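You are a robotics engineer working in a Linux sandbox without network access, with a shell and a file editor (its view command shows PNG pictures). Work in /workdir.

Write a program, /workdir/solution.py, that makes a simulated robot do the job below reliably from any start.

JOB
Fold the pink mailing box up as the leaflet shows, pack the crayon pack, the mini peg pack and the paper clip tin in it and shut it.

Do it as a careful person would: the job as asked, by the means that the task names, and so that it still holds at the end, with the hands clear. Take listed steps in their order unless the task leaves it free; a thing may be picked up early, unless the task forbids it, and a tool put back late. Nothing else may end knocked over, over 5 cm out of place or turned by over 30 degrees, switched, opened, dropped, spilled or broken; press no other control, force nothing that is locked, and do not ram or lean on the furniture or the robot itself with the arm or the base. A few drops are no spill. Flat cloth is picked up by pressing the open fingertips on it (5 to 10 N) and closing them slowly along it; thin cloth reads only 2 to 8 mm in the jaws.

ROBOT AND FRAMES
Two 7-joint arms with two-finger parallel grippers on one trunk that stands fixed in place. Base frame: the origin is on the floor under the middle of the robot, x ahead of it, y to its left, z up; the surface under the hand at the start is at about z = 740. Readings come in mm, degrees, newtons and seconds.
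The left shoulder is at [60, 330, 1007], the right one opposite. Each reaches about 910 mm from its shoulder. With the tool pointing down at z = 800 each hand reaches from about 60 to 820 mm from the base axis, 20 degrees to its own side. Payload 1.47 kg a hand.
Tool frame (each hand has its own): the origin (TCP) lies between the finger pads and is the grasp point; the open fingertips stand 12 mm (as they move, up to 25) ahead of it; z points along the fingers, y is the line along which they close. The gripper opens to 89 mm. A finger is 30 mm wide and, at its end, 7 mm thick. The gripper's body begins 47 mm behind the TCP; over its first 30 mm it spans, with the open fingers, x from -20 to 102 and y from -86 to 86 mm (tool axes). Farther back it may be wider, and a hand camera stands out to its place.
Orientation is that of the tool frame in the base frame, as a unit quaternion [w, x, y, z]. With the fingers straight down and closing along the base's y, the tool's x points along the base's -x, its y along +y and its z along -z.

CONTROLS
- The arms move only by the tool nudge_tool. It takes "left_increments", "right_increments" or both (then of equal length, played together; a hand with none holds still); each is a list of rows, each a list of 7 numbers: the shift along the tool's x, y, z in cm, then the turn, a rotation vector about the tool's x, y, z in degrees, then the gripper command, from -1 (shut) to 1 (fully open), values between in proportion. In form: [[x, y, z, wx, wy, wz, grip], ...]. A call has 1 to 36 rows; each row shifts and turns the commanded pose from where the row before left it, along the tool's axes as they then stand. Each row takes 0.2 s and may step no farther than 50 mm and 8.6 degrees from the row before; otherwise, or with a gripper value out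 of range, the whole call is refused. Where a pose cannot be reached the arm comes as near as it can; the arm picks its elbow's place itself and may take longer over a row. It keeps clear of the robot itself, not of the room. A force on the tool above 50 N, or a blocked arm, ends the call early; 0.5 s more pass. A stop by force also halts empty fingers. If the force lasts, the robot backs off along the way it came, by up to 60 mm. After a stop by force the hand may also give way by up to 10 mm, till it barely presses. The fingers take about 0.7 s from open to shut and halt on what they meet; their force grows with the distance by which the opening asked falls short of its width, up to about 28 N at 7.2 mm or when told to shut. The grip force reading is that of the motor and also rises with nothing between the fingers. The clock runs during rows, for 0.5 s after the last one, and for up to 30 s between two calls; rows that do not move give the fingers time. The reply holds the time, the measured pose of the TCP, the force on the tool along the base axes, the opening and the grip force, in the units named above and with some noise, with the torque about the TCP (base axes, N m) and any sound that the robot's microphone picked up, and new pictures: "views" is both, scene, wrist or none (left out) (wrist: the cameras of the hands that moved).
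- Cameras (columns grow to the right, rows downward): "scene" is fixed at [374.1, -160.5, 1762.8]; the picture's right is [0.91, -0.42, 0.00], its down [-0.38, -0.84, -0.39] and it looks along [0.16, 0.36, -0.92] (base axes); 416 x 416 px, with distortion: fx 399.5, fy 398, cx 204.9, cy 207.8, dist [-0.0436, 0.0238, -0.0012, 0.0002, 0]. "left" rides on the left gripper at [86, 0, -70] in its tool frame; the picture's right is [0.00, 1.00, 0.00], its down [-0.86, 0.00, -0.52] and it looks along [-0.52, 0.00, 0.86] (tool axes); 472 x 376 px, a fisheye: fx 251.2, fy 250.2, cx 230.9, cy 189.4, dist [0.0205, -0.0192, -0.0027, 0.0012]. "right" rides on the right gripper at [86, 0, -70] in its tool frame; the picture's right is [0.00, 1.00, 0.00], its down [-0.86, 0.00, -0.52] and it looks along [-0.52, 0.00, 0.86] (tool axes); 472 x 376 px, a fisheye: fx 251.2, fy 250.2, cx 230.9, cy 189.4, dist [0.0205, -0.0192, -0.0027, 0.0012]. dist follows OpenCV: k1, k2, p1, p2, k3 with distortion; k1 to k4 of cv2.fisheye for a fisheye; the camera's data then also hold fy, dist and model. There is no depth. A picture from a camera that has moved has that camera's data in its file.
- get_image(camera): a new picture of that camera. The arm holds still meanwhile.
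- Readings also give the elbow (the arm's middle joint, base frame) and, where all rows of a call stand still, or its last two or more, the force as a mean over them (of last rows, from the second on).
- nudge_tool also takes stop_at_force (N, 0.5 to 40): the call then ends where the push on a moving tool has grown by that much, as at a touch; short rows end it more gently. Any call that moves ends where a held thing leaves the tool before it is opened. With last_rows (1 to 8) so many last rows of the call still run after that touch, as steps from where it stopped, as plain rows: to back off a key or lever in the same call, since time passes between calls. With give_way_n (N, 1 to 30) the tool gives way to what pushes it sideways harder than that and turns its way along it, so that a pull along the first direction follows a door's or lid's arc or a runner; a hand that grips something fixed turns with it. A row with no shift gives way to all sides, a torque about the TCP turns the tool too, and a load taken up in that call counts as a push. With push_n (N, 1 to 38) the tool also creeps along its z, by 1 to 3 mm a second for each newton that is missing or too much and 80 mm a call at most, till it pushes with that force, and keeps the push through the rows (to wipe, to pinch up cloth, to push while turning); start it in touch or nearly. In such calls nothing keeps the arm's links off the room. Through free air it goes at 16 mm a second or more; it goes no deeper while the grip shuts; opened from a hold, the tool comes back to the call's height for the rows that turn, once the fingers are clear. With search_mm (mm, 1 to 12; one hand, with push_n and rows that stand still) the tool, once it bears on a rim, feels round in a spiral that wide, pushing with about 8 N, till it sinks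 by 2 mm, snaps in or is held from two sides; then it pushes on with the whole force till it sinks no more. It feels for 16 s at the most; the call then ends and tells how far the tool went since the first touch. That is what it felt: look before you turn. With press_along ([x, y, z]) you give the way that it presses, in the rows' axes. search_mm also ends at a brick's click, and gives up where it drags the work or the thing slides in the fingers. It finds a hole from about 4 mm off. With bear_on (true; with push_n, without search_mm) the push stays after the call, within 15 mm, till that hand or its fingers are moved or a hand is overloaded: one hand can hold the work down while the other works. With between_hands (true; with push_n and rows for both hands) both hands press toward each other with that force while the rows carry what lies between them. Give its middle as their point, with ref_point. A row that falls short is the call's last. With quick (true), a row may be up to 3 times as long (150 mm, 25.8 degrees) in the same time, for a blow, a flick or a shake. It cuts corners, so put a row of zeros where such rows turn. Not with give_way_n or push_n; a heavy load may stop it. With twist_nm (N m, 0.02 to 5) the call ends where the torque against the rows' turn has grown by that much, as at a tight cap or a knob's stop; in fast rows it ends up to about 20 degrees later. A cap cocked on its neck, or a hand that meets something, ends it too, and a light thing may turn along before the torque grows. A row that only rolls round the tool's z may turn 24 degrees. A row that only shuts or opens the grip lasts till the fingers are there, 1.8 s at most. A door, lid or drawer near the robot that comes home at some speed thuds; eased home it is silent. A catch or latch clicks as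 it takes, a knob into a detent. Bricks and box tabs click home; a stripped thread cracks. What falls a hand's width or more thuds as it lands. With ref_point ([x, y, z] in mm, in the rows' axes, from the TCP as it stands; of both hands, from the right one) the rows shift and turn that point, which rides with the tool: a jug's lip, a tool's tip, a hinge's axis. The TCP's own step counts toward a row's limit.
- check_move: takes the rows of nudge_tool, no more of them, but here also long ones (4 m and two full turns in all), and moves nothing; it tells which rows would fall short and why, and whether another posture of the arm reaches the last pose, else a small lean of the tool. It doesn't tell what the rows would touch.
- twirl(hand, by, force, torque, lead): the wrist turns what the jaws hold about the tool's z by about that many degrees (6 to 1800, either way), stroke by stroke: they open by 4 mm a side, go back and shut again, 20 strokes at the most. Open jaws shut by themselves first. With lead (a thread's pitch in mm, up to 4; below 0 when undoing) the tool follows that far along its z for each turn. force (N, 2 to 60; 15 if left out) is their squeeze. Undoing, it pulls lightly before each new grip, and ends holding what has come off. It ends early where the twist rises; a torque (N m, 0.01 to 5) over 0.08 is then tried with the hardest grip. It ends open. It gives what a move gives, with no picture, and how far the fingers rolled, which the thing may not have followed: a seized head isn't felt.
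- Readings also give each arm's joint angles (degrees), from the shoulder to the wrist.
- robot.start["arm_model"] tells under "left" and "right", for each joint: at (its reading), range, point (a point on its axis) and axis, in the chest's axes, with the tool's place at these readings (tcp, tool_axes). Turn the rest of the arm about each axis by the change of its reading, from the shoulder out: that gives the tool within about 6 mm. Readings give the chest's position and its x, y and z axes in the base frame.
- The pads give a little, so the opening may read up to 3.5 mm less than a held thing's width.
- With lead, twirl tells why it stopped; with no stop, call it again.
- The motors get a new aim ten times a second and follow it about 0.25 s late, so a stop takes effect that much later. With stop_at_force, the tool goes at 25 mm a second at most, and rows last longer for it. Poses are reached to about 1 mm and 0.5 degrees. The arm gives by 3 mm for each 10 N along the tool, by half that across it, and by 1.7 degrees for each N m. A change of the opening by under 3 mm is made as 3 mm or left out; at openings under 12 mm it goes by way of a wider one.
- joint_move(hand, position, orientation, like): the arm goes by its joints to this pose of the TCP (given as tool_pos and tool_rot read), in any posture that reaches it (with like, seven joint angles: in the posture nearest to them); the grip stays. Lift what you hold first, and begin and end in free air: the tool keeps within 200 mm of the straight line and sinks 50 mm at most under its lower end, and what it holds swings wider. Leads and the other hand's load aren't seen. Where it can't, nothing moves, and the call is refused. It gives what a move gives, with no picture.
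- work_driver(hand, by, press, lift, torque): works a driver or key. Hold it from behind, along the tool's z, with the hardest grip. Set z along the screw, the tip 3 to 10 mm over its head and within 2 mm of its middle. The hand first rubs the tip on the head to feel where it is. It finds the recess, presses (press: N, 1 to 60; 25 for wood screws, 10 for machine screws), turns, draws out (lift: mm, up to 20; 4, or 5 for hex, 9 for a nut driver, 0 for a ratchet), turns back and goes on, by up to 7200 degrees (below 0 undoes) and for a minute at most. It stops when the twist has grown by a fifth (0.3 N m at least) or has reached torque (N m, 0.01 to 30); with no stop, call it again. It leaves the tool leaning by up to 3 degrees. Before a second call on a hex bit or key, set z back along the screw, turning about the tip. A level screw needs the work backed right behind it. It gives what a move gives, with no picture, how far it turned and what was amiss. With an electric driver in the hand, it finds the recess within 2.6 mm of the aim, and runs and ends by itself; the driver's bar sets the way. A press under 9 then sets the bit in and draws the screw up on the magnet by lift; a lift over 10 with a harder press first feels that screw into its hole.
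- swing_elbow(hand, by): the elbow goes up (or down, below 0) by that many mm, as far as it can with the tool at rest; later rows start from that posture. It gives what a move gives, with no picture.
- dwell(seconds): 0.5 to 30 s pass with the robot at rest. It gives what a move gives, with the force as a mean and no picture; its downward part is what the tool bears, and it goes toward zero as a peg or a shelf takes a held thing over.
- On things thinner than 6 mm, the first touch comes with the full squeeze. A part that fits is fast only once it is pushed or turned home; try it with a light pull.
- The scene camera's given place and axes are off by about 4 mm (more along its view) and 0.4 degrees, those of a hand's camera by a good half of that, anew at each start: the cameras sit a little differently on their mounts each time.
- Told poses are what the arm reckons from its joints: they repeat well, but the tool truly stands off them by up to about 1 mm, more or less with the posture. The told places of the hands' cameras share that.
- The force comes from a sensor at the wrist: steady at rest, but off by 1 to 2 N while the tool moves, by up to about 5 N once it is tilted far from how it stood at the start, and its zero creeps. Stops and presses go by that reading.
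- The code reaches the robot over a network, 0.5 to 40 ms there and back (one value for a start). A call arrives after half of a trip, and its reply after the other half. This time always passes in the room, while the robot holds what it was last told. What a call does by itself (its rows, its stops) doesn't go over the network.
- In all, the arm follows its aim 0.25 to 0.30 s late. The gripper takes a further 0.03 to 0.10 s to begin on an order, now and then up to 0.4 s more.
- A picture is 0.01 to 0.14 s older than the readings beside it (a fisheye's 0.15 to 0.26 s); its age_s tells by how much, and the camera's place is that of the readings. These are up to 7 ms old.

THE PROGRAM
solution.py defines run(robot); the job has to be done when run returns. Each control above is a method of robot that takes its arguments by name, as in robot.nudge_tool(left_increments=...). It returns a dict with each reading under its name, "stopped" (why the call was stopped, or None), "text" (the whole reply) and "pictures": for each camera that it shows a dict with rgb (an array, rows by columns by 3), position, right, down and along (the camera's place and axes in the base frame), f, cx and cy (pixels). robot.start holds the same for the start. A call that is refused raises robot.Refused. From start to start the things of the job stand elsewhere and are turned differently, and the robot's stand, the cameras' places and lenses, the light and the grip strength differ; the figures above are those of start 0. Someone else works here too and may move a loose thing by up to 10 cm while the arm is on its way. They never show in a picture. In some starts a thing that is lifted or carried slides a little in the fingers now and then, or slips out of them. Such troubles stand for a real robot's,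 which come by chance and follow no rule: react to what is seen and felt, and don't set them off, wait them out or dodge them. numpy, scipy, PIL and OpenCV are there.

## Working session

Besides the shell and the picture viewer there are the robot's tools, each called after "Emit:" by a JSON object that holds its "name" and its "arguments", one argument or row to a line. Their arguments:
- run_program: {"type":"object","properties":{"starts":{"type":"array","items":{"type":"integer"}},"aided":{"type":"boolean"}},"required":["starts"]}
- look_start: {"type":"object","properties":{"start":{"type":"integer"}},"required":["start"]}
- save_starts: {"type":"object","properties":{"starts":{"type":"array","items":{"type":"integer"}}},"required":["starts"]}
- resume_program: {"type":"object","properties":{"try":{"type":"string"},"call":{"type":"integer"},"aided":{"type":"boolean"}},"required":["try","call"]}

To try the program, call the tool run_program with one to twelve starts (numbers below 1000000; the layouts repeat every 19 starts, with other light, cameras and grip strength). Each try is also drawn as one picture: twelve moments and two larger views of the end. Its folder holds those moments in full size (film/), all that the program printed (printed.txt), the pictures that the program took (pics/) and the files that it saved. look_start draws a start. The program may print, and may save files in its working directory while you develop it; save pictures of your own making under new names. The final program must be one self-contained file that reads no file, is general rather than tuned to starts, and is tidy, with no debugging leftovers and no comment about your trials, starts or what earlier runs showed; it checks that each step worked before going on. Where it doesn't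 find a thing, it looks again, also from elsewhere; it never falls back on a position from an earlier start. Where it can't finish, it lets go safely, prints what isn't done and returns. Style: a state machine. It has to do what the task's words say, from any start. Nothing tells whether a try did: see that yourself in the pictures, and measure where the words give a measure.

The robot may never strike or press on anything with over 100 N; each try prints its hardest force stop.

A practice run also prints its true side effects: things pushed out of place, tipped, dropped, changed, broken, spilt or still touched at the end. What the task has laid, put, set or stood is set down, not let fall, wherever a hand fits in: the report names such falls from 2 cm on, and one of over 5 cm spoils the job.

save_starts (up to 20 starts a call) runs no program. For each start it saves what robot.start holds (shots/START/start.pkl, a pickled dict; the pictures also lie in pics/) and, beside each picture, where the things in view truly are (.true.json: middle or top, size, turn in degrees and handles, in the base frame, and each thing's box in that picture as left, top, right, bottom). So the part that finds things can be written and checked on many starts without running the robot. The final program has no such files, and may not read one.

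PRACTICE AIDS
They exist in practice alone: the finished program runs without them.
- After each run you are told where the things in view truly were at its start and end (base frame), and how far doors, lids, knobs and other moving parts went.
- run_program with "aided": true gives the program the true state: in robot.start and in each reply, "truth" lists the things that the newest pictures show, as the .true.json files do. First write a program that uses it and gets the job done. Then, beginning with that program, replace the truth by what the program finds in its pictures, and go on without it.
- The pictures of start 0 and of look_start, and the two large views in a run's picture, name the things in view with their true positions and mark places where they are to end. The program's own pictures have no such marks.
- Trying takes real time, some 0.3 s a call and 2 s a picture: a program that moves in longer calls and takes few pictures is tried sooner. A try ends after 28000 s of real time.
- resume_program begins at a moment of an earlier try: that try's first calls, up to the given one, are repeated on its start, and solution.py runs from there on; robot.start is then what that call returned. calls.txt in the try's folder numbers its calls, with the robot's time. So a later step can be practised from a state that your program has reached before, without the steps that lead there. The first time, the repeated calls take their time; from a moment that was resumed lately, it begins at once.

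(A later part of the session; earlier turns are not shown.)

```bash
cd /workdir && cat src/c_vision.py
```

```text
# --------------------------------------------------------------------------------------- vision

CREASE_SPREAD, MOUNT_SPREAD = 3.0, [2, 2, 2, 0.25, 0.25, 0.25]


def pink(r, g, b):
    return np.minimum(r + b - 2 * g, 4 * (r - b) + 0.2)


def teal(r, g, b):
    return np.minimum(g - r, 1.5 * (b - r))


def yellow(r, g, b):
    return np.minimum(g - b, r - b)


def purple(r, g, b):
    return np.minimum(b - g, 2 * (b - r) + 0.5)


def no_tin(*channels):
    return np.max([measure(*channels) for measure in (pink, teal, yellow)], 0)


class Camera:
    """What is learnt about a hand's camera: its colour cast and how it sits on its mount."""

    def __init__(self):
        self.white = None
        self.mount = np.zeros(6)


class Picture:
    """A fisheye picture, with the hands that stand in its way."""

    def __init__(self, data, camera, hands):
        self.data, self.camera = data, camera
        self.eye = vec(*data['position'])
        self.axes = np.array([data['right'], data['down'], data['along']], float)
        self.rgb = cv2.GaussianBlur(np.asarray(data['rgb'], np.float32), (0, 0), 0.6)
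        self.blocks = [(rot, position, low - 4, high + 4) for position, rot, width in hands
                       for low, high in hand_blocks(width)[:9 if length(position - self.eye) < 115 else None]]
        self.bright = self.rgb.mean(2)
        if camera.white is None:
            plain = self.rgb[(self.bright > 90) & (self.rgb.max(2) < 245)]
            camera.white = np.median(plain / plain.mean(1, keepdims=True), 0).astype(np.float32)
        red, green, blue = np.moveaxis(self.rgb, 2, 0)
        self.card = (red + blue - 2 * green) / (cv2.GaussianBlur(self.bright, (0, 0), 5) + 15)

    def colour(self, measure):
        """A colour measure of each pixel, whatever the light."""
        balanced = self.rgb / self.camera.white
        return measure(*np.moveaxis(balanced / (balanced.mean(2, keepdims=True) + 15), 2, 0))

    def project(self, points, mount=None):
        mount = self.camera.mount if mount is None else mount
        rays = (points - self.eye) @ self.axes.T - mount[:3]
        rays = rays - np.cross(np.radians(mount[3:]), rays)
        radius = length(rays[..., :2]) + 1e-9
        angle = np.minimum(np.arctan2(radius, rays[..., 2]), 1.4)
        bent = angle * np.polyval(list(self.data['dist'])[::-1] + [1], angle ** 2)
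        focal, centre = vec(self.data['f'], self.data['fy']), vec(self.data['cx'], self.data['cy'])
        return rays[..., :2] * (bent / radius)[..., None] * focal + centre

    def shows(self, points, margin=2):
        """Which points lie inside the picture with no hand before them."""
        flat = points.reshape(-1, 3)
        pixels = self.project(flat)
        seen = ((pixels >= margin) & (pixels < vec(*self.bright.shape[::-1]) - 1 - margin)).all(1)
        seen &= length(pixels - vec(self.data['cx'], self.data['cy'])) < self.data['f'] - margin
        seen[seen] = ~blocked(self.eye, flat[seen], self.blocks)
        return seen.reshape(points.shape[:-1])

    def read(self, image, points):
        return read_pixels(image, self.project(points))


def read_pixels(image, pixels):
    pixels = np.asarray(pixels, np.float32)
    rows = pixels.reshape(len(pixels), -1, 2)
    values = cv2.remap(image, rows, None, cv2.INTER_LINEAR, borderMode=cv2.BORDER_REPLICATE)
    return values.reshape(pixels.shape[:-1])


def pink_evidence(pictures, points):
    """From -1 to 1, how surely the pictures show pink at these points; near cameras count more."""
    votes, weights = np.zeros(points.shape[:-1]), np.zeros(points.shape[:-1])
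    for picture in pictures:
        glare = picture.rgb[..., 0] > 230
        image = np.where(glare, (picture.card - 0.015) / 0.03, (picture.colour(pink) - 0.1) / 0.07)
        vote = picture.read(np.where(picture.bright < 30, -0.3, image.clip(-1, 1)), points)
        weight = picture.shows(points) * (300 / length(points - picture.eye)) ** 2
        votes, weights = votes + vote * weight, weights + weight
    return (votes / (weights + 0.03)).astype(np.float32)


def find_box(pictures, angles, headings=range(-180, 180, 3)):
    """Where on the table the box, folded this far, matches the pink best; None if nowhere well."""
    cell, storey, half = 5.0, 25.0, 55
    xs, ys = np.arange(-100, 1150, cell), np.arange(-750, 750, cell)
    points = face_points(Frame(0, 0, 0), angles) - BLANK_MIDDLE - TABLE * EZ
    layers = np.round(points[:, 2] / storey).astype(int).clip(0)
    evidence = [pink_evidence(pictures, grid(xs, ys, TABLE + CARD + storey * k)) for k in range(layers.max() + 1)]
    best = (0.0, None)
    for angle in headings:
        patterns = np.zeros((len(evidence), 2 * half + 1, 2 * half + 1), np.float32)
        np.add.at(patterns, (layers, *np.round((points @ turn(angle * EZ).T)[:, :2].T / cell + half).astype(int)), 1)
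        shadow = cv2.morphologyEx(np.uint8(patterns.any(0)), cv2.MORPH_CLOSE, np.ones((3, 3)))
        patterns[0] -= cv2.dilate(shadow, np.ones((9, 9))) - shadow
        match = sum(cv2.matchTemplate(*pair, cv2.TM_CCORR) for pair in zip(evidence, patterns)) / np.abs(patterns).sum()
        i, j = np.unravel_index(match.argmax(), match.shape)
        if match[i, j] > best[0]:
            origin = Frame(xs[i + half], ys[j + half], angle).world(-BLANK_MIDDLE)
            best = match[i, j], Frame(*origin[:2], angle)
    return best[1] if best[0] > 0.25 else None


def card_edges(picture, places, names):
    """The points of these panels' edges where the picture should show the pink end.

    Gives each point's panel, its flat place, its pixel and the picture's direction out of the pink.
    """
    blocks = {name: (*places[name], PANELS[name].low, PANELS[name].high) for name in PANELS}
    owners, flats, pixels, normals = [], [], [], []
    for name in names:
        panel, (rot, shift) = PANELS[name], places[name]
        eye = (picture.eye - shift) @ rot
        flat = panel.points + CARD / 2 * (np.sign(eye[2] - CARD / 2) * EZ - panel.normals * ~panel.cut[:, None])
        sight = (eye - flat) / length(eye - flat)[:, None]
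        facing = np.abs(sight[:, 2])
        depth = (2.5 / np.maximum(facing, 0.2))[:, None] * panel.normals
        edge, inner, outer = (p @ rot.T + shift for p in (flat, flat - depth, flat + depth))
        others = [block for other, block in blocks.items() if other != name]
        rim = panel.cut & ((sight * panel.normals).sum(1) > 0.5)
        use = (facing > 0.12) & picture.shows(edge, 6) & ~blocked(picture.eye, inner, others)
        beyond = np.where(rim[:, None], edge + 2 * sight @ rot.T, outer - 150 * sight @ rot.T)
        use &= ~blocked(picture.eye, beyond, others)
        pixel = picture.project(edge)
        along = picture.project(edge + np.cross(panel.normals, EZ) @ rot.T) - pixel
        normal = along[:, ::-1] * [1, -1] / (length(along)[:, None] + 1e-9)
        normal *= np.sign((normal * (picture.project(outer) - pixel)).sum(1))[:, None]
        owners += [name] * int(use.sum())
        flats.append(flat[use])
        pixels.append(pixel[use])
        normals.append(normal[use])
    return np.array(owners), np.vstack(flats), np.vstack(pixels), np.vstack(normals)


def pink_drop(picture, pixels, normals, offsets):
    """How much the pink fades across each edge point, at these offsets along its normal."""
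    across = normals[:, None, None] * offsets[:, None, None]
    along = (normals[:, ::-1] * [1, -1])[:, None, None] * np.arange(-2, 3)[:, None]
    middle, half = pixels[:, None, None] + across + along, 1.3 * normals[:, None, None]
    return (read_pixels(picture.card, middle - half) - read_pixels(picture.card, middle + half)).mean(2)


def match_edges(picture, places, names, search):
    """Finds the edges in the picture, within `search` mm of where they are expected."""
    owners, flats, pixels, normals = card_edges(picture, places, names)
    if len(owners) == 0:
        return owners, flats, pixels, normals
    span = max(2.5, search * picture.data['f'] / length(places['bottom'][1] - picture.eye))
    offsets = np.arange(-np.ceil(span), np.ceil(span) + 0.1, 0.5)
    drop = pink_drop(picture, pixels, normals, offsets)
    best = np.clip((drop * (1 - 0.3 * (offsets / span) ** 2)).argmax(1), 1, len(offsets) - 2)
    before, peak, after = (drop[np.arange(len(best)), best + k] for k in (-1, 0, 1))
    good = (peak > 0.05) & (peak >= before) & (peak > after)
    found = offsets[best] + 0.25 * (before - after) / np.minimum(before - 2 * peak + after, -1e-6)
    return owners[good], flats[good], (pixels + normals * found[:, None])[good], normals[good]


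def fit_box(pictures, frame, angles, names, free=(), cameras=(), searches=(8, 4, 2)):
    """Fits the box's place, the `free` creases and the `cameras`' mounts to the panels' edges.

    Gives the frame, the angles, and how many edge points of each picture agree with them.
    """
    spread = vec(10, 10, 4, *[CREASE_SPREAD] * len(free), *MOUNT_SPREAD * len(cameras))

    def unpack(values):
        changed = {**angles, **{name: angles.get(name, 0) + values[3 + i] for i, name in enumerate(free)}}
        return frame.moved(*values[:3]), changed, dict(zip(cameras, values[3 + len(free):].reshape(-1, 6)))

    def misses(values):
        moved, changed, mounts = unpack(values)
        places, parts = place_panels(moved, changed), []
        for picture, (owners, flats, pixels, normals) in zip(pictures, matches):
            points = np.zeros_like(flats)
            for name in set(owners):
                points[owners == name] = flats[owners == name] @ places[name][0].T + places[name][1]
            parts.append(((picture.project(points, mounts.get(picture.camera)) - pixels) * normals).sum(1))
        return parts

    def costs(values, scale):
        miss = np.concatenate(misses(values)) / scale
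        return np.r_[scale * np.sign(miss) * np.sqrt(np.log1p(miss ** 2)), values / spread]

    values = np.concatenate([np.zeros(3 + len(free))] + [camera.mount for camera in cameras])
    for search in searches:
        matches = [match_edges(p, place_panels(*unpack(values)[:2]), names, search) for p in pictures]
        values = least_squares(costs, values, args=(search / 3,), x_scale=spread, max_nfev=15).x
        for camera, mount in unpack(values)[2].items():
            camera.mount = mount
    return (*unpack(values)[:2], np.array([(np.abs(part) < 1.2).sum() for part in misses(values)]))


def crease_angle(pictures, frame, angles, name, most):
    """The fold angle at which a panel's edges stand out best."""
    def strength(angle):
        places, drops = place_panels(frame, {**angles, name: angle}), [[]]
        for picture in pictures:
            _, _, pixels, normals = card_edges(picture, places, family(name))
            if len(pixels):
                drops.append(pink_drop(picture, pixels, normals, vec(-1, 0, 1)).mean(1))
        drops = np.concatenate(drops)
        return np.clip(drops, -0.2, 0.2).sum() / (len(drops) + 5)

    return float(max(np.arange(0, most + 1, 2.0), key=strength))


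def level_patch(around, span, height, cell):
    """The points of a level square above the table."""
    offsets = np.arange(-int(span / cell), int(span / cell) + 1) * cell
    return grid(around[0] + offsets, around[1] + offsets, TABLE + height)


def find_label(picture, thing, around, span):
    """Looks for a thing's labelled top within `span` of a point; gives how well it matches, and its frame."""
    cell = 1.0 if span < 200 else 2.5
    top = level_patch(around, span, thing.floor + THING_HEIGHT, cell)
    colour = np.sqrt(np.clip(picture.read(picture.colour(thing.colour), top) / 0.8, 0.05, 1))
    evidence = np.float32((colour - 0.45) * picture.shows(top))
    spots, best = level_patch((0, 0), thing.radius + 15, 0, cell), (0.0, None)
    for angle in [0] if thing.round else np.arange(0, 180, 2 * cell):
        local = np.abs(spots @ turn(angle * EZ))[..., :2]
        if thing.round:
            outside = length(local) - thing.label[0] / 2
            bands = (outside > -5) & (outside < 0), (outside > 0) & (outside < 5), (outside > 8) & (outside < 14)
        else:
            outside, off_label = ((local - vec(*extent) / 2).max(-1) for extent in (thing.size, thing.label))
            bands = (off_label > 0) & (outside < 0), (off_label > -5) & (off_label < 0), (outside > 8) & (outside < 14)
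        pattern = sum(weight * band / band.sum() for weight, band in zip((1, -0.7, -0.5), bands))
        match = cv2.filter2D(evidence, -1, pattern, borderType=cv2.BORDER_CONSTANT)
        if match.max() > best[0]:
            best = float(match.max()), Frame(*top.reshape(-1, 3)[match.argmax(), :2], angle)
    return best


def find_disc(picture, thing, around, span):
    """Looks for a tin, whichever face is up: a disc whose outline is sharper than a shadow's."""
    def bearings(x, y):
        doubled = 2 * np.arctan2(y, x)
        return np.cos(doubled), np.sin(doubled)

    def mean_over(image, weights, area):
        return cv2.filter2D(np.float32(image), -1, weights * area / area.sum(), borderType=cv2.BORDER_CONSTANT)

    top = level_patch(around, span, thing.floor + THING_HEIGHT, 1)
    level = np.log(picture.read(picture.bright, top) + 10)
    slope, soft_slope = (np.gradient(cv2.GaussianBlur(level, (0, 0), blur)) for blur in (1, 4))
    strength = np.clip((np.hypot(*slope) - 1.6 * np.hypot(*soft_slope)) / 0.01, 0, 1) * picture.shows(top)
    x, y, _ = np.moveaxis(level_patch((0, 0), thing.radius + 2, 0, 1), 2, 0)
    outside = np.hypot(x, y) - thing.radius
    match = sum(mean_over(strength * seen, wanted, np.abs(outside) < 1.5)
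                for seen, wanted in zip(bearings(*slope), bearings(x, y)))
    match -= mean_over(picture.read(picture.colour(no_tin), top) > 0.2, 1, outside < -3)
    return float(match.max()) - 0.12, Frame(*top.reshape(-1, 3)[match.argmax(), :2], 0)


def find_patch(picture, thing, around, span):
    """Looks for a pack by its colour alone, whichever face is up; it scores less than a level label."""
    top = level_patch(around, span, thing.floor + THING_HEIGHT, 1)
    mask = np.uint8((picture.read(picture.colour(thing.colour), top) > 0.3) & picture.shows(top))
    mask = cv2.morphologyEx(mask, cv2.MORPH_CLOSE, np.ones((5, 5)))
    patches = cv2.findContours(mask.T.copy(), cv2.RETR_EXTERNAL, cv2.CHAIN_APPROX_SIMPLE)[0]
    if not patches:
        return 0.0, None
    patch = max(map(cv2.convexHull, patches), key=cv2.contourArea)
    middle, extents, angle = cv2.minAreaRect(patch)
    frame = Frame(*top[0, 0, :2] + middle, angle + 90 * (extents[1] > extents[0]))
    return min(cv2.contourArea(patch) / np.prod(thing.size), 0.48), frame


def find_leaflet(pictures):
    """The frame at the middle of the leaflet's foot, its x pointing away from the robot."""
    drawings = np.array(LEAFLET_DRAWINGS, float)
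    gaps = np.array([(x, y) for x in (-104, 0, 104) for y in (100, 190)] + [(x, 50) for x in (-180, -15, 45, 170)])
    across, up = np.vstack([drawings, gaps]).T
    spots = np.stack([up * cos(LEAFLET_SLOPE), -across, up * sin(LEAFLET_SLOPE)], -1)
    weights = np.r_[np.full(len(drawings), 1 / len(drawings)), np.full(len(gaps), -1 / len(gaps))]
    images = [cv2.GaussianBlur(np.clip(p.colour(pink), 0, 0.3) * (p.bright > 45), (0, 0), 2.5) for p in pictures]
    best = (0.0, None)
    for xs, ys, angles in ((np.arange(-250, 251, 12), np.arange(-400, 401, 12), range(-40, 41, 4)),
                           (np.arange(-15, 16, 3), np.arange(-15, 16, 3), range(-4, 5))):
        middle = best[1] or Frame(780, 50, 0)
        feet = (grid(xs, ys, 0) + middle.origin).reshape(-1, 1, 3)
        for angle in middle.angle + np.array(angles):
            points = feet + spots @ turn(angle * EZ).T
            score = sum(p.read(image, points) @ weights for p, image in zip(pictures, images)) / len(pictures)
            if score.max() > best[0]:
                best = score.max(), Frame(*feet[score.argmax(), 0, :2], angle)
    return best[1], best[0]


def find_table_edge(pictures):
    """The frame on the table's near edge, its x pointing onto the table."""
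    xs, ys = np.arange(100, 420, 2.0), np.arange(-400, 401, 10.0)
    table = grid(xs, ys, TABLE)
    rise = np.zeros((len(xs) - 4, len(ys)))
    for picture in pictures:
        level, seen = np.log(picture.read(picture.bright, table) + 20), picture.shows(table)
        rise += np.clip(level[4:] - level[:-4], 0, 0.8) * seen[4:] * seen[:-4]
    best = (0.0, None)
    for angle in np.arange(-20, 20.1, 0.5):
        rows = np.arange(len(rise))[:, None] - np.round(ys * np.tan(np.radians(angle)) / 2).astype(int)
        score = (rise[np.clip(rows, 0, len(rise) - 1), np.arange(len(ys))] * (rows >= 0)).mean(1)
        if score.max() > best[0]:
            best = score.max(), Frame(xs[score.argmax() + 2], 0, angle)
    return best[1], best[0]
```

```bash
cd /workdir && cat src/d_arms.py src/e_plan.py
```

```text
# ----------------------------------------------------------------------------------------- arms

HOME_JOINTS = [3, -16, 1, 112, 0, 84, 94]
STILL = (None, None, None)


def wrist_roll(hand, position, rot):
    """About what the arm's last joint reads in this pose; it must not pass 175 either way."""
    return wrap(SIDE[hand] * (lean_and_roll(rot)[1] - azimuth(position - SHOULDER[hand])))


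def glide(hand, start, end, via=(), step=45):
    """Poses from `start` to `end`, rolling the way round that the wrist's range allows."""
    corners = np.array([start[0], *via, end[0]])
    marks = np.r_[0, np.cumsum(length(np.diff(corners, axis=0)) + 1e-6)]
    (first_lean, first_roll), (last_lean, _) = lean_and_roll(start[1]), lean_and_roll(end[1])
    roll = (azimuth(end[0] - SHOULDER[hand]) - azimuth(start[0] - SHOULDER[hand])
            + SIDE[hand] * (wrist_roll(hand, *end[:2]) - wrist_roll(hand, *start[:2])))
    count = int(max(marks[-1] / step, np.hypot(roll, length(last_lean - first_lean)) / 7.8)) + 1
    return [(vec(*[np.interp(t * marks[-1], marks, column) for column in corners.T]),
             turn(first_lean + (last_lean - first_lean) * t) @ downward(first_roll + roll * t))
            for t in np.linspace(0, 1, count + 1)]


class Arms:
    """Takes the hands through waypoints: (position, orientation, opening), None for 'as it is'."""

    def __init__(self, robot):
        self.robot, self.reply = robot, robot.start
        self.cameras = {hand: Camera() for hand in OTHER}
        self.aim = {hand: (*self.pose(hand), self.width(hand)) for hand in OTHER}

    def pose(self, hand):
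        w, x, y, z = self.reply[hand + '_tool_rot']
        return vec(*self.reply[hand + '_tool_pos']), Rotation.from_quat([x, y, z, w]).as_matrix()

    def width(self, hand):
        return self.reply[hand + '_width']

    def force(self, hand):
        return vec(*self.reply[hand + '_contact_force'])

    def take_pose_as_aim(self, hand):
        self.aim[hand] = (*self.pose(hand), self.aim[hand][2])

    def divide(self, hand, way, step, angle):
        """The way in single rows."""
        last, track = self.aim[hand], []
        for waypoint in way:
            position, rot, width = (old if new is None else new for old, new in zip(last, (*waypoint, None)))
            rotation = turn_between(last[1], rot)
            count = max(1, int(np.ceil(max(length(position - last[0]) / step, length(rotation) / angle) - 1e-6)))
            track += [(last[0] + (position - last[0]) * t, last[1] @ turn(rotation * t), width)
                      for t in np.arange(1, count + 1) / count]
            last = position, rot, width
        return track

    def move(self, hand, way, step=48, angle=8.4, carrying=False, **options):
        """Follows the way; tells whether the touch asked for with stop_at_force ended it."""
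        while way:
            track, last, rows = self.divide(hand, way, step, angle), self.aim[hand], []
            for position, rot, width in track[:36]:
                row = [*((position - last[0]) @ last[1] / 10), *turn_between(last[1], rot), min(width / 44.5 - 1, 1)]
                rows.append([float(value) for value in row])
                last = position, rot, width
            self.reply = self.robot.nudge_tool(**{hand + '_increments': rows}, **options)
            self.aim[hand], way, why = last, track[36:], self.reply['stopped']
            astray = length(self.pose(hand)[0] - last[0]) > 2 and length(self.force(hand)) < 2.5
            if why or astray or 'push_n' in options:
                self.take_pose_as_aim(hand)
            if why and 'as was asked' in why:
                return True
            if why and ('left the tool' not in why or carrying):
                raise Trouble(why)
            if why:
                way = track[int(why.split('row ')[1].split()[0]) - 1:]
        return False

    def arrive(self, hand, way, **options):
        """Follows a way through free air and comes to rest at its end."""
        goal = self.divide(hand, way, 48, 8.4)[-1][0]
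        self.move(hand, list(way) + [STILL] * 2, **options)
        self.take_pose_as_aim(hand)
        if length(self.pose(hand)[0] - goal) > 25:
            raise Trouble('the %s hand does not get there' % hand)

    def shift(self, hand, by, width=None, **options):
        return self.move(hand, [(self.aim[hand][0] + by, None, width)], **options)

    def grip(self, hand, width):
        """Sets the opening and gives what it reads then."""
        self.move(hand, [(None, None, width)] * 4)
        return self.width(hand)

    def push(self, hand, way, force, direction, **options):
        along = [float(value) for value in direction @ self.aim[hand][1]]
        self.move(hand, way, push_n=force, press_along=along, **options)

    def unwind(self, hand, position, rot):
        """Goes by the joints to a pose high over the table, into the arm's roomiest posture."""
        x, y, z, w = Rotation.from_matrix(rot).as_quat().tolist()
        self.reply = self.robot.joint_move(hand=hand, position=position.tolist(), orientation=[w, x, y, z],
                                           like=HOME_JOINTS)
        self.take_pose_as_aim(hand)
        if self.reply['stopped']:
            raise Trouble(self.reply['stopped'])

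    def wound_up(self, hand):
        """Whether the arm has slipped into a posture that leaves its joints little room."""
        joints = self.reply[hand + '_joint angles']
        return joints[5] < -15 or abs(joints[4]) > 150 or max(abs(joints[0]), abs(joints[2])) > 130

    def wait(self, seconds):
        self.reply = self.robot.dwell(seconds=seconds)

    def look(self, hand):
        data = self.robot.get_image(camera=hand)['pictures'][hand]
        return Picture(data, self.cameras[hand], [(*self.pose(each), self.width(each)) for each in OTHER])


# ------------------------------------------------------------------------------------- planning

class Relief:
    """How high the given points stand over each spot of the table, widened by a margin."""

    def __init__(self, points, margin):
        heights = np.full((320, 360), TABLE, np.float32)
        np.maximum.at(heights, self.cells(points), points[:, 2])
        self.heights = cv2.dilate(heights, np.ones((2 * (margin // 5) + 1,) * 2, np.uint8))

    @staticmethod
    def cells(points):
        return tuple(np.clip(((points[:, :2] + (200, 900)) / 5).astype(int), 0, (319, 359)).T)

    def lift(self, points):
        """How far these points have to rise to be clear."""
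        return float((self.heights[self.cells(points)] - points[:, 2]).max())

    def hits(self, points):
        heights = self.heights[self.cells(points)]
        return bool(((heights > points[:, 2]) & (heights > TABLE)).any())


def fingertip(rot, width, toward):
    """The inner edge of the tip of that finger which stands on the side `toward`, in tool axes."""
    return 0, np.sign(rot[:, 1] @ toward) * width / 2, tip(width)


def pressing(box, point, rot):
    """The pose in which the shut fingertips just touch a level face at `point`."""
    lowest = 15 * abs(rot[2, 0]) + 6 * abs(rot[2, 1])
    return box.pose(vec(*point) + lowest * EZ, rot, (0, 0, tip(0)))


class Fold:
    """The poses in which one finger scoops a panel up by its free edge and bends it over."""

    def __init__(self, hand, name, along, roll):
        self.hand, self.name, self.panel = hand, name, PANELS[name]
        self.hinge = self.panel.hinge + along * np.abs(np.cross(self.panel.out, EZ))
        self.steep, self.slanted = (downward(roll, azimuth(self.panel.out), lean) for lean in (6, 22))
        self.finger = fingertip(self.slanted, 30, self.panel.out)

    def beside(self, box):
        out = self.panel.out
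        return *box.pose(self.hinge + (self.panel.reach + 7) * out, self.steep, fingertip(self.steep, 40, out)), 40

    def at(self, box, point):
        return *box.pose(point, self.slanted, self.finger), 30

    def beyond(self, box, angle):
        return self.at(box, self.hinge + (self.panel.reach + 9) * self.panel.ray(angle))

    def bending(self, box, angle, depth=13):
        ray = self.panel.ray(angle)
        edge = self.hinge + self.panel.reach * ray + CARD / 2 * self.panel.ray(angle - 90)
        return self.at(box, edge + depth * (self.slanted[:, 2] if angle < 68 else -ray))


def ease(hand, position, rot, *_):
    """How far a pose is from the limits of the arm and of the wrist's roll."""
    return min(reach_left(hand, position, rot) - 10, 160 - abs(wrist_roll(hand, position, rot)))


def plan_first_side(box, relief, edge):
    """Which side to fold where the blank lies, and how; gives the fold and where to hold the card."""
    options = []
    for sign, hand, offset, roll in product((1, -1), OTHER, range(-90, 91, 45), (0, 180)):
        away = offset - 90 * sign
        fold = Fold(hand, side(sign), -30 * cos(away), roll)
        hold = (35 * cos(away), -sign * (25 + 25 * cos(offset)), CARD), downward(away, away, 18)
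        holder = *pressing(box, *hold), 0
        poses = [fold.beside(box)] + [fold.bending(box, angle) for angle in (30, 90, SIDE_BEND)]
        wrists = [(p - WRIST * rot[:, 2])[1] for p, rot, _ in (poses[-1], holder)]
        margins = [min(ease(hand, *pose) for pose in poses), ease(OTHER[hand], *holder),
                   SIDE[hand] * (wrists[0] - wrists[1]) - 40, edge.local(poses[0][0])[0] - 35]
        if min(margins) > -40:
            margins.append(2 * min(hand_gap(pose, holder) for pose in poses[2:]) - 10)
            margins.append(-100 if any(relief.hits(hand_corners(*pose)) for pose in poses + [holder]) else 100)
            options.append((min(margins) + 0.1 * np.minimum(margins, 100).mean(), fold, hold))
    if not options:
        raise Trouble('no side of the blank is within reach')
    return max(options, key=lambda option: option[0])[1:]


def blank_distance(points):
    """How far points, given in the box's frame, lie outside the flat blank."""
    return np.minimum(*[length(np.maximum(np.abs(points[..., :2] - middle) - half, 0)) for middle, half in BLANK_PARTS])


def plan_slide(box, goal, turning, hand, pinch, leaflet, things, edge):
    """The frames through which to drag the blank so that it stays clear of all else, and their cost."""
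    spots = np.vstack([leaflet.world(LEAFLET_FOOTPRINT)] + [thing.frame.origin for thing in things])
    radii = np.r_[np.full(len(LEAFLET_FOOTPRINT), 30), [thing.radius + 20 for thing in things]]
    weights = np.r_[np.full(len(LEAFLET_FOOTPRINT), 20), [0.5] * len(things)]
    corners = np.array([(*(middle + half * signs), 0) for middle, half in BLANK_PARTS
                        for signs in product((1, -1), (1, -1))])
    start = box.world(BLANK_MIDDLE)
    middles = grid(np.arange(start[0] % 20 + 260, 780, 20), np.arange(start[1] % 20 - 360, 440, 20), TABLE)
    moves = list(product(range(-2, 3), range(-2, 3)))
    angles = box.angle + np.r_[np.zeros(6), np.linspace(0, turning, int(abs(turning) / 8) + 2), np.full(6, turning)]
    cost, choices = 1e6 * (length(middles - start) > 1), []
    for angle in angles:
        axes = turn(angle * EZ)
        origins = middles - axes @ BLANK_MIDDLE
        outline, grip = origins[:, :, None] + corners @ axes.T, origins + axes @ pinch
        near = np.maximum(radii - blank_distance((spots - origins[:, :, None]) @ axes), 0) @ weights
        limits = [outline[..., 0].min(2) - PLATFORM_EDGE, ROOM_WIDTH - np.abs(outline[..., 1]).max(2),
                  edge.local(origins)[..., 0] - 90, 690 - length((grip - SHOULDER[hand])[..., :2]),
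                  grip[..., 0] - 280, 150 + SIDE[hand] * grip[..., 1]]
        padded = np.pad(cost, 2, constant_values=1e9)
        ways = np.array([padded[2 - i:, 2 - j:][:len(cost), :cost.shape[1]] + i * i + j * j for i, j in moves])
        cost = ways.min(0) + near + 20 * np.maximum(-np.array(limits), 0).sum(0)
        choices.append(ways.argmin(0))
    cell = np.unravel_index(length(middles - goal.world(BLANK_MIDDLE)).argmin(), cost.shape)
    total, frames = cost[cell], [Frame(*goal.origin[:2], angles[-1])]
    for angle, choice in zip(angles[::-1], choices[::-1]):
        frames.insert(0, Frame(*(middles[cell] - turn(angle * EZ) @ BLANK_MIDDLE)[:2], angle))
        cell = tuple(np.subtract(cell, moves[choice[cell]]))
    return total, [box] + frames


def plan_drag(box, goal, sign, leaflet, things, edge):
    """The hand, its roll and the frames for dragging the blank by a raised side, as far as the wrist allows."""
    options, pinch, shortest = [], vec(0, sign * HALF_WIDTH, PINCH_HEIGHT), wrap(goal.angle - box.angle)
    turnings = [shortest] + [shortest - 360 * np.sign(shortest)] * int(abs(shortest) > 130)
    for hand, turning in product(OTHER, turnings):
        cost, frames = plan_slide(box, goal, turning, hand, pinch, leaflet, things, edge)
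        for roll in (0, 180):
            rolls = np.unwrap([wrist_roll(hand, *frame.pose(pinch, downward(roll))) for frame in frames], period=360)
            count = int(np.cumprod(np.abs(rolls) < 155).sum())
            if count > 1:
                options.append((cost + 0.3 * np.abs(rolls).max() + 100 * (len(frames) - count),
                                hand, roll, frames, count))
    return min(options, key=lambda option: option[0])[1:]


def plan_pull(thing, relief):
    """The hand and the pose in which its shut fingertips best reach the top of a thing."""
    options = []
    for hand, lean, swerve, roll in product(OTHER, range(10, 61, 10), range(-180, 180, 30), (180, 90, -90)):
        toward = azimuth(SHOULDER[hand] - thing.frame.origin) + swerve - thing.frame.angle
        rot = downward(toward + roll, toward, lean)
        point = (thing.floor + THING_HEIGHT) * EZ - 4 * heading(toward)
        pose = thing.frame.pose(point, rot, (-15 * (roll == 180), 0, tip(0)))
        margin = min(ease(hand, *pose), SIDE[hand] * pose[0][1] + 150, 30)
        cost = 0.2 * (lean + abs(swerve)) + 20 * (roll != 180) + 100 * relief.hits(hand_corners(*pose, 0))
        options.append((margin - cost, hand, pose))
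    return max(options, key=lambda option: option[0])[1:]


class Grasp:
    """A way to take a thing from above, across its width or along its length.

    One that leans on a wall is taken `aside` of its middle, down its slope.
    """

    def __init__(self, hand, thing, roll, aside):
        self.hand, self.thing, self.roll = hand, thing, roll
        self.spot = aside * heading(roll) + max(0.7 * thing.raised - abs(aside), 0) * EZ
        self.width = thing.size[0 if roll % 180 else 1]
        self.opening = min(self.width + 22, 88)

    def pose(self, frame, floor):
        return frame.pose(self.spot + (floor + 3) * EZ, downward(self.roll), (0, 0, tip(self.width)))


def plan_grasp(thing, frame, relief):
    """The easiest grasp on a thing lying there that is within reach and clear of all else, or None."""
    options = [(0, None)]
    rolls, asides = ({*thing.rolls, 0, 180}, range(-30, 31, 6)) if thing.wedged else (thing.rolls, [0])
    for hand, roll, aside in product(OTHER, rolls, asides):
        grasp = Grasp(hand, thing, roll, aside)
        position, rot = grasp.pose(frame, thing.floor)
        margin = min(ease(hand, position, rot), ease(hand, position + 75 * EZ, rot), SIDE[hand] * position[1] + 150)
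        if margin > 0 and not relief.hits(hand_corners(position, rot, grasp.opening)):
            options.append((min(margin, 40) + 0.05 * SIDE[hand] * position[1] + 100 - 3 * abs(aside), grasp))
    return max(options, key=lambda option: option[0])[1]


def plan_parking(thing, hand, standing, coming, edge):
    """The nearest place where a thing is easy to grip.

    It is clear of the points that are `standing` or `coming`, and the straight way to it of the former.
    """
    def room(points, taken):
        return KDTree(taken[:, :2]).query(points[..., :2])[0] - thing.radius

    start, relief = thing.frame.origin, Relief(standing, 15)
    spots = grid(np.arange(300, 800, 12), np.arange(-450, 451, 12), TABLE).reshape(-1, 3)
    way = room(np.linspace(start, spots, 12), standing)
    margins = [room(spots, np.vstack([standing, *coming])) - 32, 3 * (way.min(0) - min(way[0, 0] - 2, 10)),
               edge.local(spots)[:, 0] - 50 - thing.radius, 680 - length((spots - SHOULDER[hand])[:, :2]),
               SIDE[hand] * spots[:, 1] + 130]
    costs = length(spots - start) - 20 * np.minimum(margins, 0).sum(0)
    places = [Frame(x, y, thing.frame.angle) for x, y, _ in spots[np.argsort(costs)[:200]]]
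    return next((place for place in places if plan_grasp(thing, place, relief)), places[0])
```

```bash
cd /workdir && sed -n 1,400p src/f_job.py
```

```text
# ------------------------------------------------------------------------------ hands at the box

VIEWS = ((450, 300, 1100), (400, 140, 940), (580, 200, 1100), (330, 400, 1050))
OWN_ROLL = {FRONT_HAND: 0, BACK_HAND: 180}
FLOOR_LOW, FLOOR_HIGH = vec(-58, -76), vec(49, 76)
THING_SEEN, LABEL_CLEAR = 0.23, 0.36
FLAT = 6.0
SLIDE = 19.0  # how far a carried thing is kept above all else, as it may slide down in the fingers


def nearer_hand(point):
    return 'left' if point[1] > 0 else 'right'


def view_pose(hand, view):
    return vec(*view) * (1, SIDE[hand], 1), downward(90 * SIDE[hand])


class Worker:
    """What is known of the table, and the looks and moves that the steps of the job are made of."""

    def __init__(self, robot):
        self.arms = Arms(robot)
        self.box = self.leaflet = self.edge = self.carried = None
        self.angles, self.unsure, self.locked, self.holds = {}, set(), set(), {}
        self.things = [Thing('crayon pack', (92, 44), (80, 30), teal, 4, (0, 180)),
                       Thing('mini peg pack', (62, 40), (53.5, 27), yellow, 51, (90, 270)),
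                       Thing('paper clip tin', (48, 48), (41.5, 41.5), purple, -47, range(0, 360, 30))]

    def standing(self, without=None):
        """Points all over what stands on the table."""
        points = [self.leaflet.world(LEAFLET_BOARD)]
        points += [thing.frame.world(thing.top + (thing.floor + thing.raised) * EZ)
                   for thing in self.things if thing is not without]
        if without is not self.box:
            points.append(face_points(self.box, self.angles))
        return np.vstack(points)

    def relief(self, margin, without=None):
        return Relief(self.standing(without), margin)

    def unload(self, hand, by=30):
        """Ends a hold; the arm springs back before the fingers leave the card."""
        if self.holds.pop(hand, None):
            self.arms.move(hand, [(self.arms.aim[hand][0] + by * EZ, None), STILL, STILL], step=10)
            self.arms.take_pose_as_aim(hand)

    def travel(self, hand, position, rot, width):
        """Takes the empty hand straight up, across above everything, and straight down to a pose."""
        self.unload(hand)
        if self.arms.wound_up(hand):
            self.arms.shift(hand, max(TABLE + 300 - self.arms.aim[hand][0][2], 0) * EZ)
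            self.arms.unwind(hand, *view_pose(hand, VIEWS[0]))
        start, relief = self.arms.aim[hand], self.relief(20)
        poses = glide(hand, start, (position, rot))
        top = max([TABLE + 100] + [p[2] + relief.lift(hand_corners(p, r, width)) + 20 for p, r in poses])
        way = [(vec(p[0], p[1], max(p[2], top)), r, width) for p, r in poses]
        pause = [STILL] * max(2, 7 - len(way))
        self.arms.arrive(hand, [way[0][:2]] + way[1:] + pause + [(position, rot)])

    def rest(self, hand):
        position = vec(430, 340 * SIDE[hand], TABLE + 220)
        if length(self.arms.aim[hand][0] - position) > 5:
            self.travel(hand, position, downward(70 * SIDE[hand]), 89)

    def overview(self, view=VIEWS[0]):
        """A picture by each hand from high over its side of the table."""
        for hand in (FRONT_HAND, BACK_HAND):
            pose = view_pose(hand, view)
            if self.box:
                self.travel(hand, *pose, 89)
            self.arms.unwind(hand, *pose)
            self.arms.arrive(hand, [(None, None, 89)])
        return [self.arms.look(hand) for hand in OTHER]

    def spot(self, pictures, thing, around=(550, 0), span=640):
        """Looks for a thing in these pictures; tells whether it is there.

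        A fallen one may hide its label; from close by, it is then known by its shape or its colour.
        """
        finders = [find_label]
        if thing.fallen and span < 200:
            finders.append(find_disc if thing.round else find_patch)
        score, frame = max((find(picture, thing, around, span) for find in finders for picture in pictures),
                           key=lambda found: found[0])
        seen = score > (LABEL_CLEAR if thing.fallen and span > 200 else THING_SEEN)
        if seen:
            thing.frame, thing.floor = frame, CARD * self.over_bottom(frame)
        return seen

    def look_down(self, hand, point):
        """A picture from straight above a point, where neither the box nor a thing's height misleads."""
        roll = azimuth(point - SHOULDER[hand])
        position, rot = point - 45 * heading(roll) + 115 * EZ, downward(roll, roll + 180, 25)
        self.rest(OTHER[hand])
        self.travel(hand, position + max(self.relief(10).lift(hand_corners(position, rot, 89)) + 15, 0) * EZ, rot, 89)
        return self.arms.look(hand)

    def search(self, thing):
        """Looks down on where a thing was last, and round that; tells whether it is there."""
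        for offset in ((0, 0), (150, 0), (0, 150), (0, -150), (-150, 0)):
            point = np.clip(thing.frame.moved(*offset).origin, (330, -450, 0), (780, 450, TABLE))
            if self.spot([self.look_down(nearer_hand(point), point)], thing, point, 170):
                return True
        return False

    def over_bottom(self, frame):
        return bool(self.box and (np.abs(self.box.local(frame.origin)[:2]) < (HALF_DEPTH, HALF_WIDTH)).all())

    def middle_of_edge(self, name):
        (rot, shift), panel = place_panels(self.box, self.angles)[name], PANELS[name]
        return rot @ (panel.hinge + panel.reach * panel.out) + shift

    def expect(self, angles):
        """Notes where these creases should come to rest; the next look finds out where they did."""
        self.angles.update(angles)
        self.unsure.update(angles)

    def measure(self, pictures, searches=(8, 4, 2), cameras=()):
        """Brings the box's place and its creases up to date."""
        box, angles = self.box, dict(self.angles)
        if self.unsure:
            steady = set(PANELS).difference(*map(family, self.unsure))
            box = fit_box(pictures, box, angles, steady, searches=searches)[0]
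        for name in [name for name in PANELS if name in self.unsure]:
            angles[name] = crease_angle(pictures, box, angles, name, 110 if 'ear' in name or 'wing' in name else 92)
        box, angles, agreeing = fit_box(pictures, box, angles, PANELS, sorted(set(angles) - self.locked), cameras, searches)
        if agreeing.sum() < 30:
            raise Trouble('the box is not where it was')
        self.box, self.angles, self.unsure = box, angles, set()

    def locate(self, headings):
        """Looks over the whole table for the box and for the things that are not yet packed."""
        pictures, missing, found = [], [thing for thing in self.things if not thing.packed], False
        for view in VIEWS:
            pictures += self.overview(view)
            box = None if found else find_box(pictures, self.angles, self.box.angle + np.array(headings))
            if box:
                self.box, found = box, True
                self.measure(pictures, (14, 7, 3))
            missing = [thing for thing in missing if not (self.spot(pictures, thing) or found and self.search(thing))]
            if found and not missing:
                return
        raise Trouble('the box or a thing to pack is not to be seen')

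    def inspect(self, hand, x, z=150, searches=(8, 4, 2)):
        """Looks at the box from one of its ends."""
        self.travel(hand, *self.box.pose((x, 0, z), downward(OWN_ROLL[hand])), 89)
        self.measure([self.arms.look(each) for each in OTHER], searches)

    def circle(self, hand):
        """Pictures of the blank by one hand, from three sides."""
        self.rest(OTHER[hand])
        way, pictures = (self.box.world(BLANK_MIDDLE / 2) - SHOULDER[hand]) * (1, 1, 0), []
        spot = SHOULDER[hand] + way * min(1, 590 / length(way))
        for swerve, height in ((-110, 130), (0, 240), (110, 130)):
            self.travel(hand, vec(*spot[:2], TABLE + height), downward(azimuth(way) + swerve), 89)
            pictures.append(self.arms.look(hand))
        return pictures

    def look_round(self):
        """With both hands free, looks at the folded box from its front and from one side."""
        self.rest(BACK_HAND)
        pictures = []
        for point, roll in (((60, 0, 170), 0), ((20, 70, 170), 90)):
            self.travel(FRONT_HAND, *self.box.pose(point, downward(roll)), 89)
            pictures.append(self.arms.look(FRONT_HAND))
        self.measure(pictures, (12, 6, 3))
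        return pictures

    def need(self, name, least):
        if self.angles[name] < least:
            self.unsure.add(name)
            raise Trouble('the %s stands at %.0f degrees' % (name, self.angles[name]))

    def touch_down(self, hand, position, above=7):
        """Lowers the hand gently on to what should lie at this height."""
        self.arms.move(hand, [(position + above * EZ, None)])
        if not self.arms.move(hand, [(position - 8 * EZ, None)], step=3, stop_at_force=3):
            raise Trouble('the %s hand meets nothing' % hand)

    def hold(self, hand, point, rot, force=30):
        """Bears down on the card with shut fingertips, and keeps doing so."""
        if self.holds.get(hand) != point:
            position, rot = pressing(self.box, point, rot)
            self.rest(OTHER[hand])
            self.travel(hand, position + 25 * EZ, rot, 0)
            self.touch_down(hand, position)
            for share in (0.5, 1):
                self.arms.push(hand, [STILL] * 4, share * force, -EZ, bear_on=True)
            self.holds[hand] = point
            if self.arms.force(hand)[2] < force / 2:
                raise Trouble('the %s hand slips off the card' % hand)

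    def scoop(self, fold, top=52, force=10):
        """Presses a finger against a flat panel's edge, lifts it by that, and slips under it.

        The push may shift the card a little, and the hand that holds it goes along.
        """
        arms, hand, reach = self.arms, fold.hand, fold.panel.reach
        position, rot, width = fold.beside(self.box)
        self.travel(hand, position + 25 * EZ, rot, width)
        self.touch_down(hand, position, 5)

        def ray(angle):
            return self.box.axes @ fold.panel.ray(angle)

        holder = arms.pose(OTHER[hand])[0]
        arms.push(hand, [(arms.aim[hand][0] - EZ, None)] + [STILL] * 6, 7, -ray(0))
        if (position - arms.pose(hand)[0]) @ ray(0) > 18:
            raise Trouble('the finger misses the edge of the %s' % fold.name)
        for first in np.arange(3) * top / 3:
            centre = arms.aim[hand][0] - reach * ray(first)
            arc = [(centre + reach * ray(angle), None) for angle in first + np.arange(1, 7) * top / 18]
            arms.push(hand, arc, force, -ray(first + top / 6))
        arms.arrive(hand, [(arms.aim[hand][0] + 20 * ray(top - 15), None)], step=10)
        self.box = self.box.moved(*(arms.pose(OTHER[hand])[0] - holder)[:2])
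        arms.move(hand, [fold.beyond(self.box, 25), fold.beyond(self.box, 6)], step=10, angle=6)

    def bend(self, fold, top, seconds):
        """Folds a panel to `top`, keeps it there for a while and lets it spring back gently."""
        arms, hand, now = self.arms, fold.hand, self.angles.get(fold.name, 0)
        self.expect({fold.name: SPRING * top})
        if now < 20:
            self.scoop(fold)
        else:
            self.travel(hand, *fold.beyond(self.box, max(now - 25, 6)))
        first, back = max(now - 25, 22), max(50, 0.45 * top)
        arms.move(hand, [fold.bending(self.box, angle) for angle in [first, *steps(first, top, 9)]], step=8)
        arms.wait(seconds)
        way = [fold.bending(self.box, angle) for angle in steps(top, back, 14)]
        arms.move(hand, way + [fold.bending(self.box, back, -12)], step=14)

    def bend_ear(self, end, sign, top):
        """Sweeps an ear in round its upright crease with the shut fingers."""
        hand = FRONT_HAND if end > 0 else BACK_HAND
        rot = downward(OWN_ROLL[hand], azimuth((end, sign)), 24)
        corners = np.array(list(product((-15, 15), (-6.2, 6.2), (0,)))) @ rot.T

        def pose(angle):
            ray, ahead = (vec(end * cos(a), -sign * sin(a), 0) for a in (angle, angle + 90))
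            crease = vec(end * EAR_HINGE, sign * (HALF_WIDTH + 3), np.interp(angle, (20, 70), (13, 22)))
            point = crease + np.interp(angle, (0, 90), (40, 38)) * ray - (CARD / 2 + (corners @ ahead).max()) * ahead
            return self.box.pose(point, rot, (0, 0, tip(0)))

        first = self.angles.get(ear(end, sign), 0) - 25
        self.expect({ear(end, sign): SPRING * top})
        self.travel(hand, *pose(first), 0)
        self.arms.move(hand, [pose(angle) for angle in steps(first, top, 8)], step=10)
        self.arms.wait(5)
        self.arms.move(hand, [pose(angle) for angle in steps(top, 60, 12)], step=12)

    def close_look(self, hand, thing):
        """Finds a thing near where it is thought to be; gives how far off it was."""
        before = thing.frame
        picture = self.look_down(hand, before.origin) if thing.fallen else self.arms.look(hand)
        if not self.spot([picture], thing, before.origin, 170):
            raise Trouble('the %s is not where it was' % thing.name)
        turned = 0 if thing.round else wrap(thing.frame.angle - before.angle, 180)
        thing.frame = Frame(*thing.frame.origin[:2], before.angle + turned)
        return length(thing.frame.origin - before.origin) + abs(turned)

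    def parking(self, thing, hand, blanks=()):
        return plan_parking(thing, hand, self.standing(thing), [face_points(frame, {}) for frame in blanks], self.edge)

    def berth(self, thing, angle=0.0):
        return Frame(*self.box.world((-3, thing.berth, 0))[:2], self.box.angle + angle)

    def lies_still(self, hand, thing, position, rot, width):
        """Brings the hand over a thing and tells whether that is still where it was thought to be."""
        self.rest(OTHER[hand])
        self.travel(hand, position + 75 * EZ, rot, width)
        return thing.fallen or self.close_look(hand, thing) < 12

    def way_out(self, thing, hand):
        """The pull that takes a thing toward a better place, or topples it if it stands or leans."""
        inside, flat = self.over_bottom(thing.frame), thing.raised < FLAT
        if thing.wedged or flat and not inside and plan_grasp(thing, thing.frame, self.relief(5, thing)):
            return np.zeros(3)
        pull = (self.berth(thing) if inside else self.parking(thing, hand)).origin - thing.frame.origin
        if thing.raised > THING_HEIGHT + 2 and not thing.round:
            across = thing.frame.axes[:, 1]
            pull = np.copysign(35, across @ pull) * across
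        return pull * min(length(pull) + 3, 110 if flat else 35) / (length(pull) + 0.1)

    def slide(self, thing):
        """With the fingertips on its top, slides a thing that cannot be gripped to a free spot.

        The touch tells whether it lies flat; one that stands or leans is pulled over.
        """
        arms, before = self.arms, thing.frame.origin
        hand, (position, rot) = plan_pull(thing, self.relief(5, thing))
        if not self.lies_still(hand, thing, position, rot, 60):
            return
        position = position + thing.frame.origin - before
        arms.arrive(hand, [(position + 75 * EZ, rot, 0), STILL, STILL])
        self.touch_down(hand, position, 75 if thing.fallen else 7)
        if thing.fallen:
            thing.raised = max(arms.pose(hand)[0][2] - position[2], 0)
            thing.wedged = thing.tugged and thing.raised > FLAT
            thing.tugged = not thing.wedged
        pull = self.way_out(thing, hand)
        arms.push(hand, [STILL] * 4 + [(arms.aim[hand][0] + pull, None)], 7, -EZ, step=4)
        arms.arrive(hand, [(arms.aim[hand][0] + 75 * EZ, None), (None, None, 60), STILL], step=20)
        thing.frame = thing.frame.moved(*pull[:2])
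        self.close_look(hand, thing)

    def pick_up(self, thing):
        """Grips a thing and gives the grasp; None if it had to be slid first, or has moved."""
        grasp = None
        if thing.raised < FLAT or thing.wedged:
            grasp = plan_grasp(thing, thing.frame, self.relief(5, thing))
        if not grasp:
            self.slide(thing)
            return None
        if not self.lies_still(grasp.hand, thing, *grasp.pose(thing.frame, thing.floor), grasp.opening):
            return None
        position, rot = grasp.pose(thing.frame, thing.floor)
        self.arms.arrive(grasp.hand, [(position + 60 * EZ, rot)])
        self.carried = grasp
        if self.arms.move(grasp.hand, [(position, rot)], step=5, stop_at_force=5):
            raise Trouble('the fingers land on the %s' % thing.name)
        self.arms.grip(grasp.hand, grasp.width - 10)
        if not self.holding():
            raise Trouble('the %s is not in the fingers' % thing.name)
        return grasp

    def holding(self):
        return abs(self.arms.width(self.carried.hand) - self.carried.width + 1) < 4

    def carry(self, grasp, goal, height):
        """Carries the thing to `height` over `goal`, on a way that keeps it low, over the table and off the lid."""
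        hand, thing, relief = grasp.hand, grasp.thing, self.relief(10, grasp.thing)
        start, end = grasp.pose(thing.frame, 12), grasp.pose(goal, 12)
        bottom = (thing.frame.world(thing.top - (THING_HEIGHT - 12) * EZ) - start[0]) @ start[1]
        load = np.vstack([hand_corners(np.zeros(3), np.eye(3), grasp.width), bottom])
        options = []
        for xs, y in product(((), (0,), (-130,), (-250, 0), (-330, 0)), (170, -170)):
            poses = glide(hand, start, end, [self.box.world((x, y, start[0][2] - TABLE)) for x in xs], 15)
            places = np.array([position for position, _ in poses])
            lifts = maximum_filter1d([max(relief.lift(load @ rot.T + p) + SLIDE, 0) for p, rot in poses], 3)
            way = [(position + lift * EZ, rot) for (position, rot), lift in zip(poses, lifts)]
            over_lid = (np.abs(self.box.local(places)[:, :2] - (-170, 0)) < 125).all(1)
            astray = sum(min(ease(hand, *pose), self.edge.local(pose[0])[0] - 50) < -5 for pose in way)
            cost = np.mean(lifts + 20 + 150 * over_lid) * length(np.diff(places, axis=0)).sum() + 1e4 * astray
            options.append((cost, way))
        way = min(options, key=lambda option: option[0])[1]
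        self.arms.arrive(hand, way + [grasp.pose(goal, height)], step=20, carrying=True)
        if not self.holding():
            raise Trouble('the %s has slipped out' % thing.name)

    def set_down(self, grasp, goal, floor):
        """Lowers the thing on to `goal` till it lies there, however it sits in the fingers, and lets go."""
        arms, hand, thing = self.arms, grasp.hand, grasp.thing
        position, rot = grasp.pose(goal, floor)
        arms.arrive(hand, [(position + 22 * EZ, rot)], step=20, carrying=True)
        arms.move(hand, [(position - (grasp.spot[2] + 6) * EZ, rot)], step=3, stop_at_force=10 if thing.wedged else 3,
                  carrying=True)
        arms.grip(hand, grasp.width + 12)
        thing.frame, thing.floor, thing.tugged, thing.wedged = goal, floor, False, False
        arms.arrive(hand, [(position + 80 * EZ, rot)], step=20)
        self.close_look(hand, thing)
        self.carried = None

    def put_aside(self, thing, frames=()):
        """Moves a thing to a spot within easy reach that these frames of the blank leave free."""
        grasp = self.pick_up(thing)
        if grasp:
            goal = self.parking(thing, grasp.hand, frames)
            self.carry(grasp, goal, 25)
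            self.set_down(grasp, goal, 0)

    def let_go(self):
        """Sets down what is carried, frees both hands and takes them up."""
        if self.carried:
            hand, thing = self.carried.hand, self.carried.thing
            if self.holding():
                self.arms.shift(hand, (TABLE + 20 - self.arms.aim[hand][0][2]) * EZ, step=4, stop_at_force=3)
                self.arms.grip(hand, self.carried.width + 12)
            thing.frame = Frame(*self.arms.pose(hand)[0][:2], thing.frame.angle)
            thing.fallen, thing.raised, thing.tugged, thing.wedged = True, RIM - THING_HEIGHT, False, False
            self.carried = None
        for hand in sorted(OTHER, key=lambda each: each in self.holds):
            if hand not in self.holds and 1.5 < self.arms.width(hand) < 25:
                self.arms.grip(hand, 36)
            self.arms.shift(hand, max(TABLE + 110 - self.arms.aim[hand][0][2], 0) * EZ, step=10)
        self.holds.clear()


# -------------------------------------------------------------------------------- state machine

# The states that can be begun anew after a failure, in their order.
TASKS = {'survey': 'find the blank and the things', 'fold_first_side': 'fold the first side up',
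         'drag_blank': 'bring the blank within reach',
         'fold_sides': 'fold the second side up', 'fold_front_ears': 'fold the front ears in',
         'fold_back_ears': 'fold the back ears in', 'raise_front': 'raise the front wall',
         'roll_front': 'roll the front wall over and lock it', 'fold_wings': 'fold the wings and the flap',
         'raise_back': 'raise the back wall', 'pack': 'pack the things', 'lower_lid': 'shut the lid',
         'finish': 'take the hands away'}
TRIES, MOST_STATES = 6, 80
```

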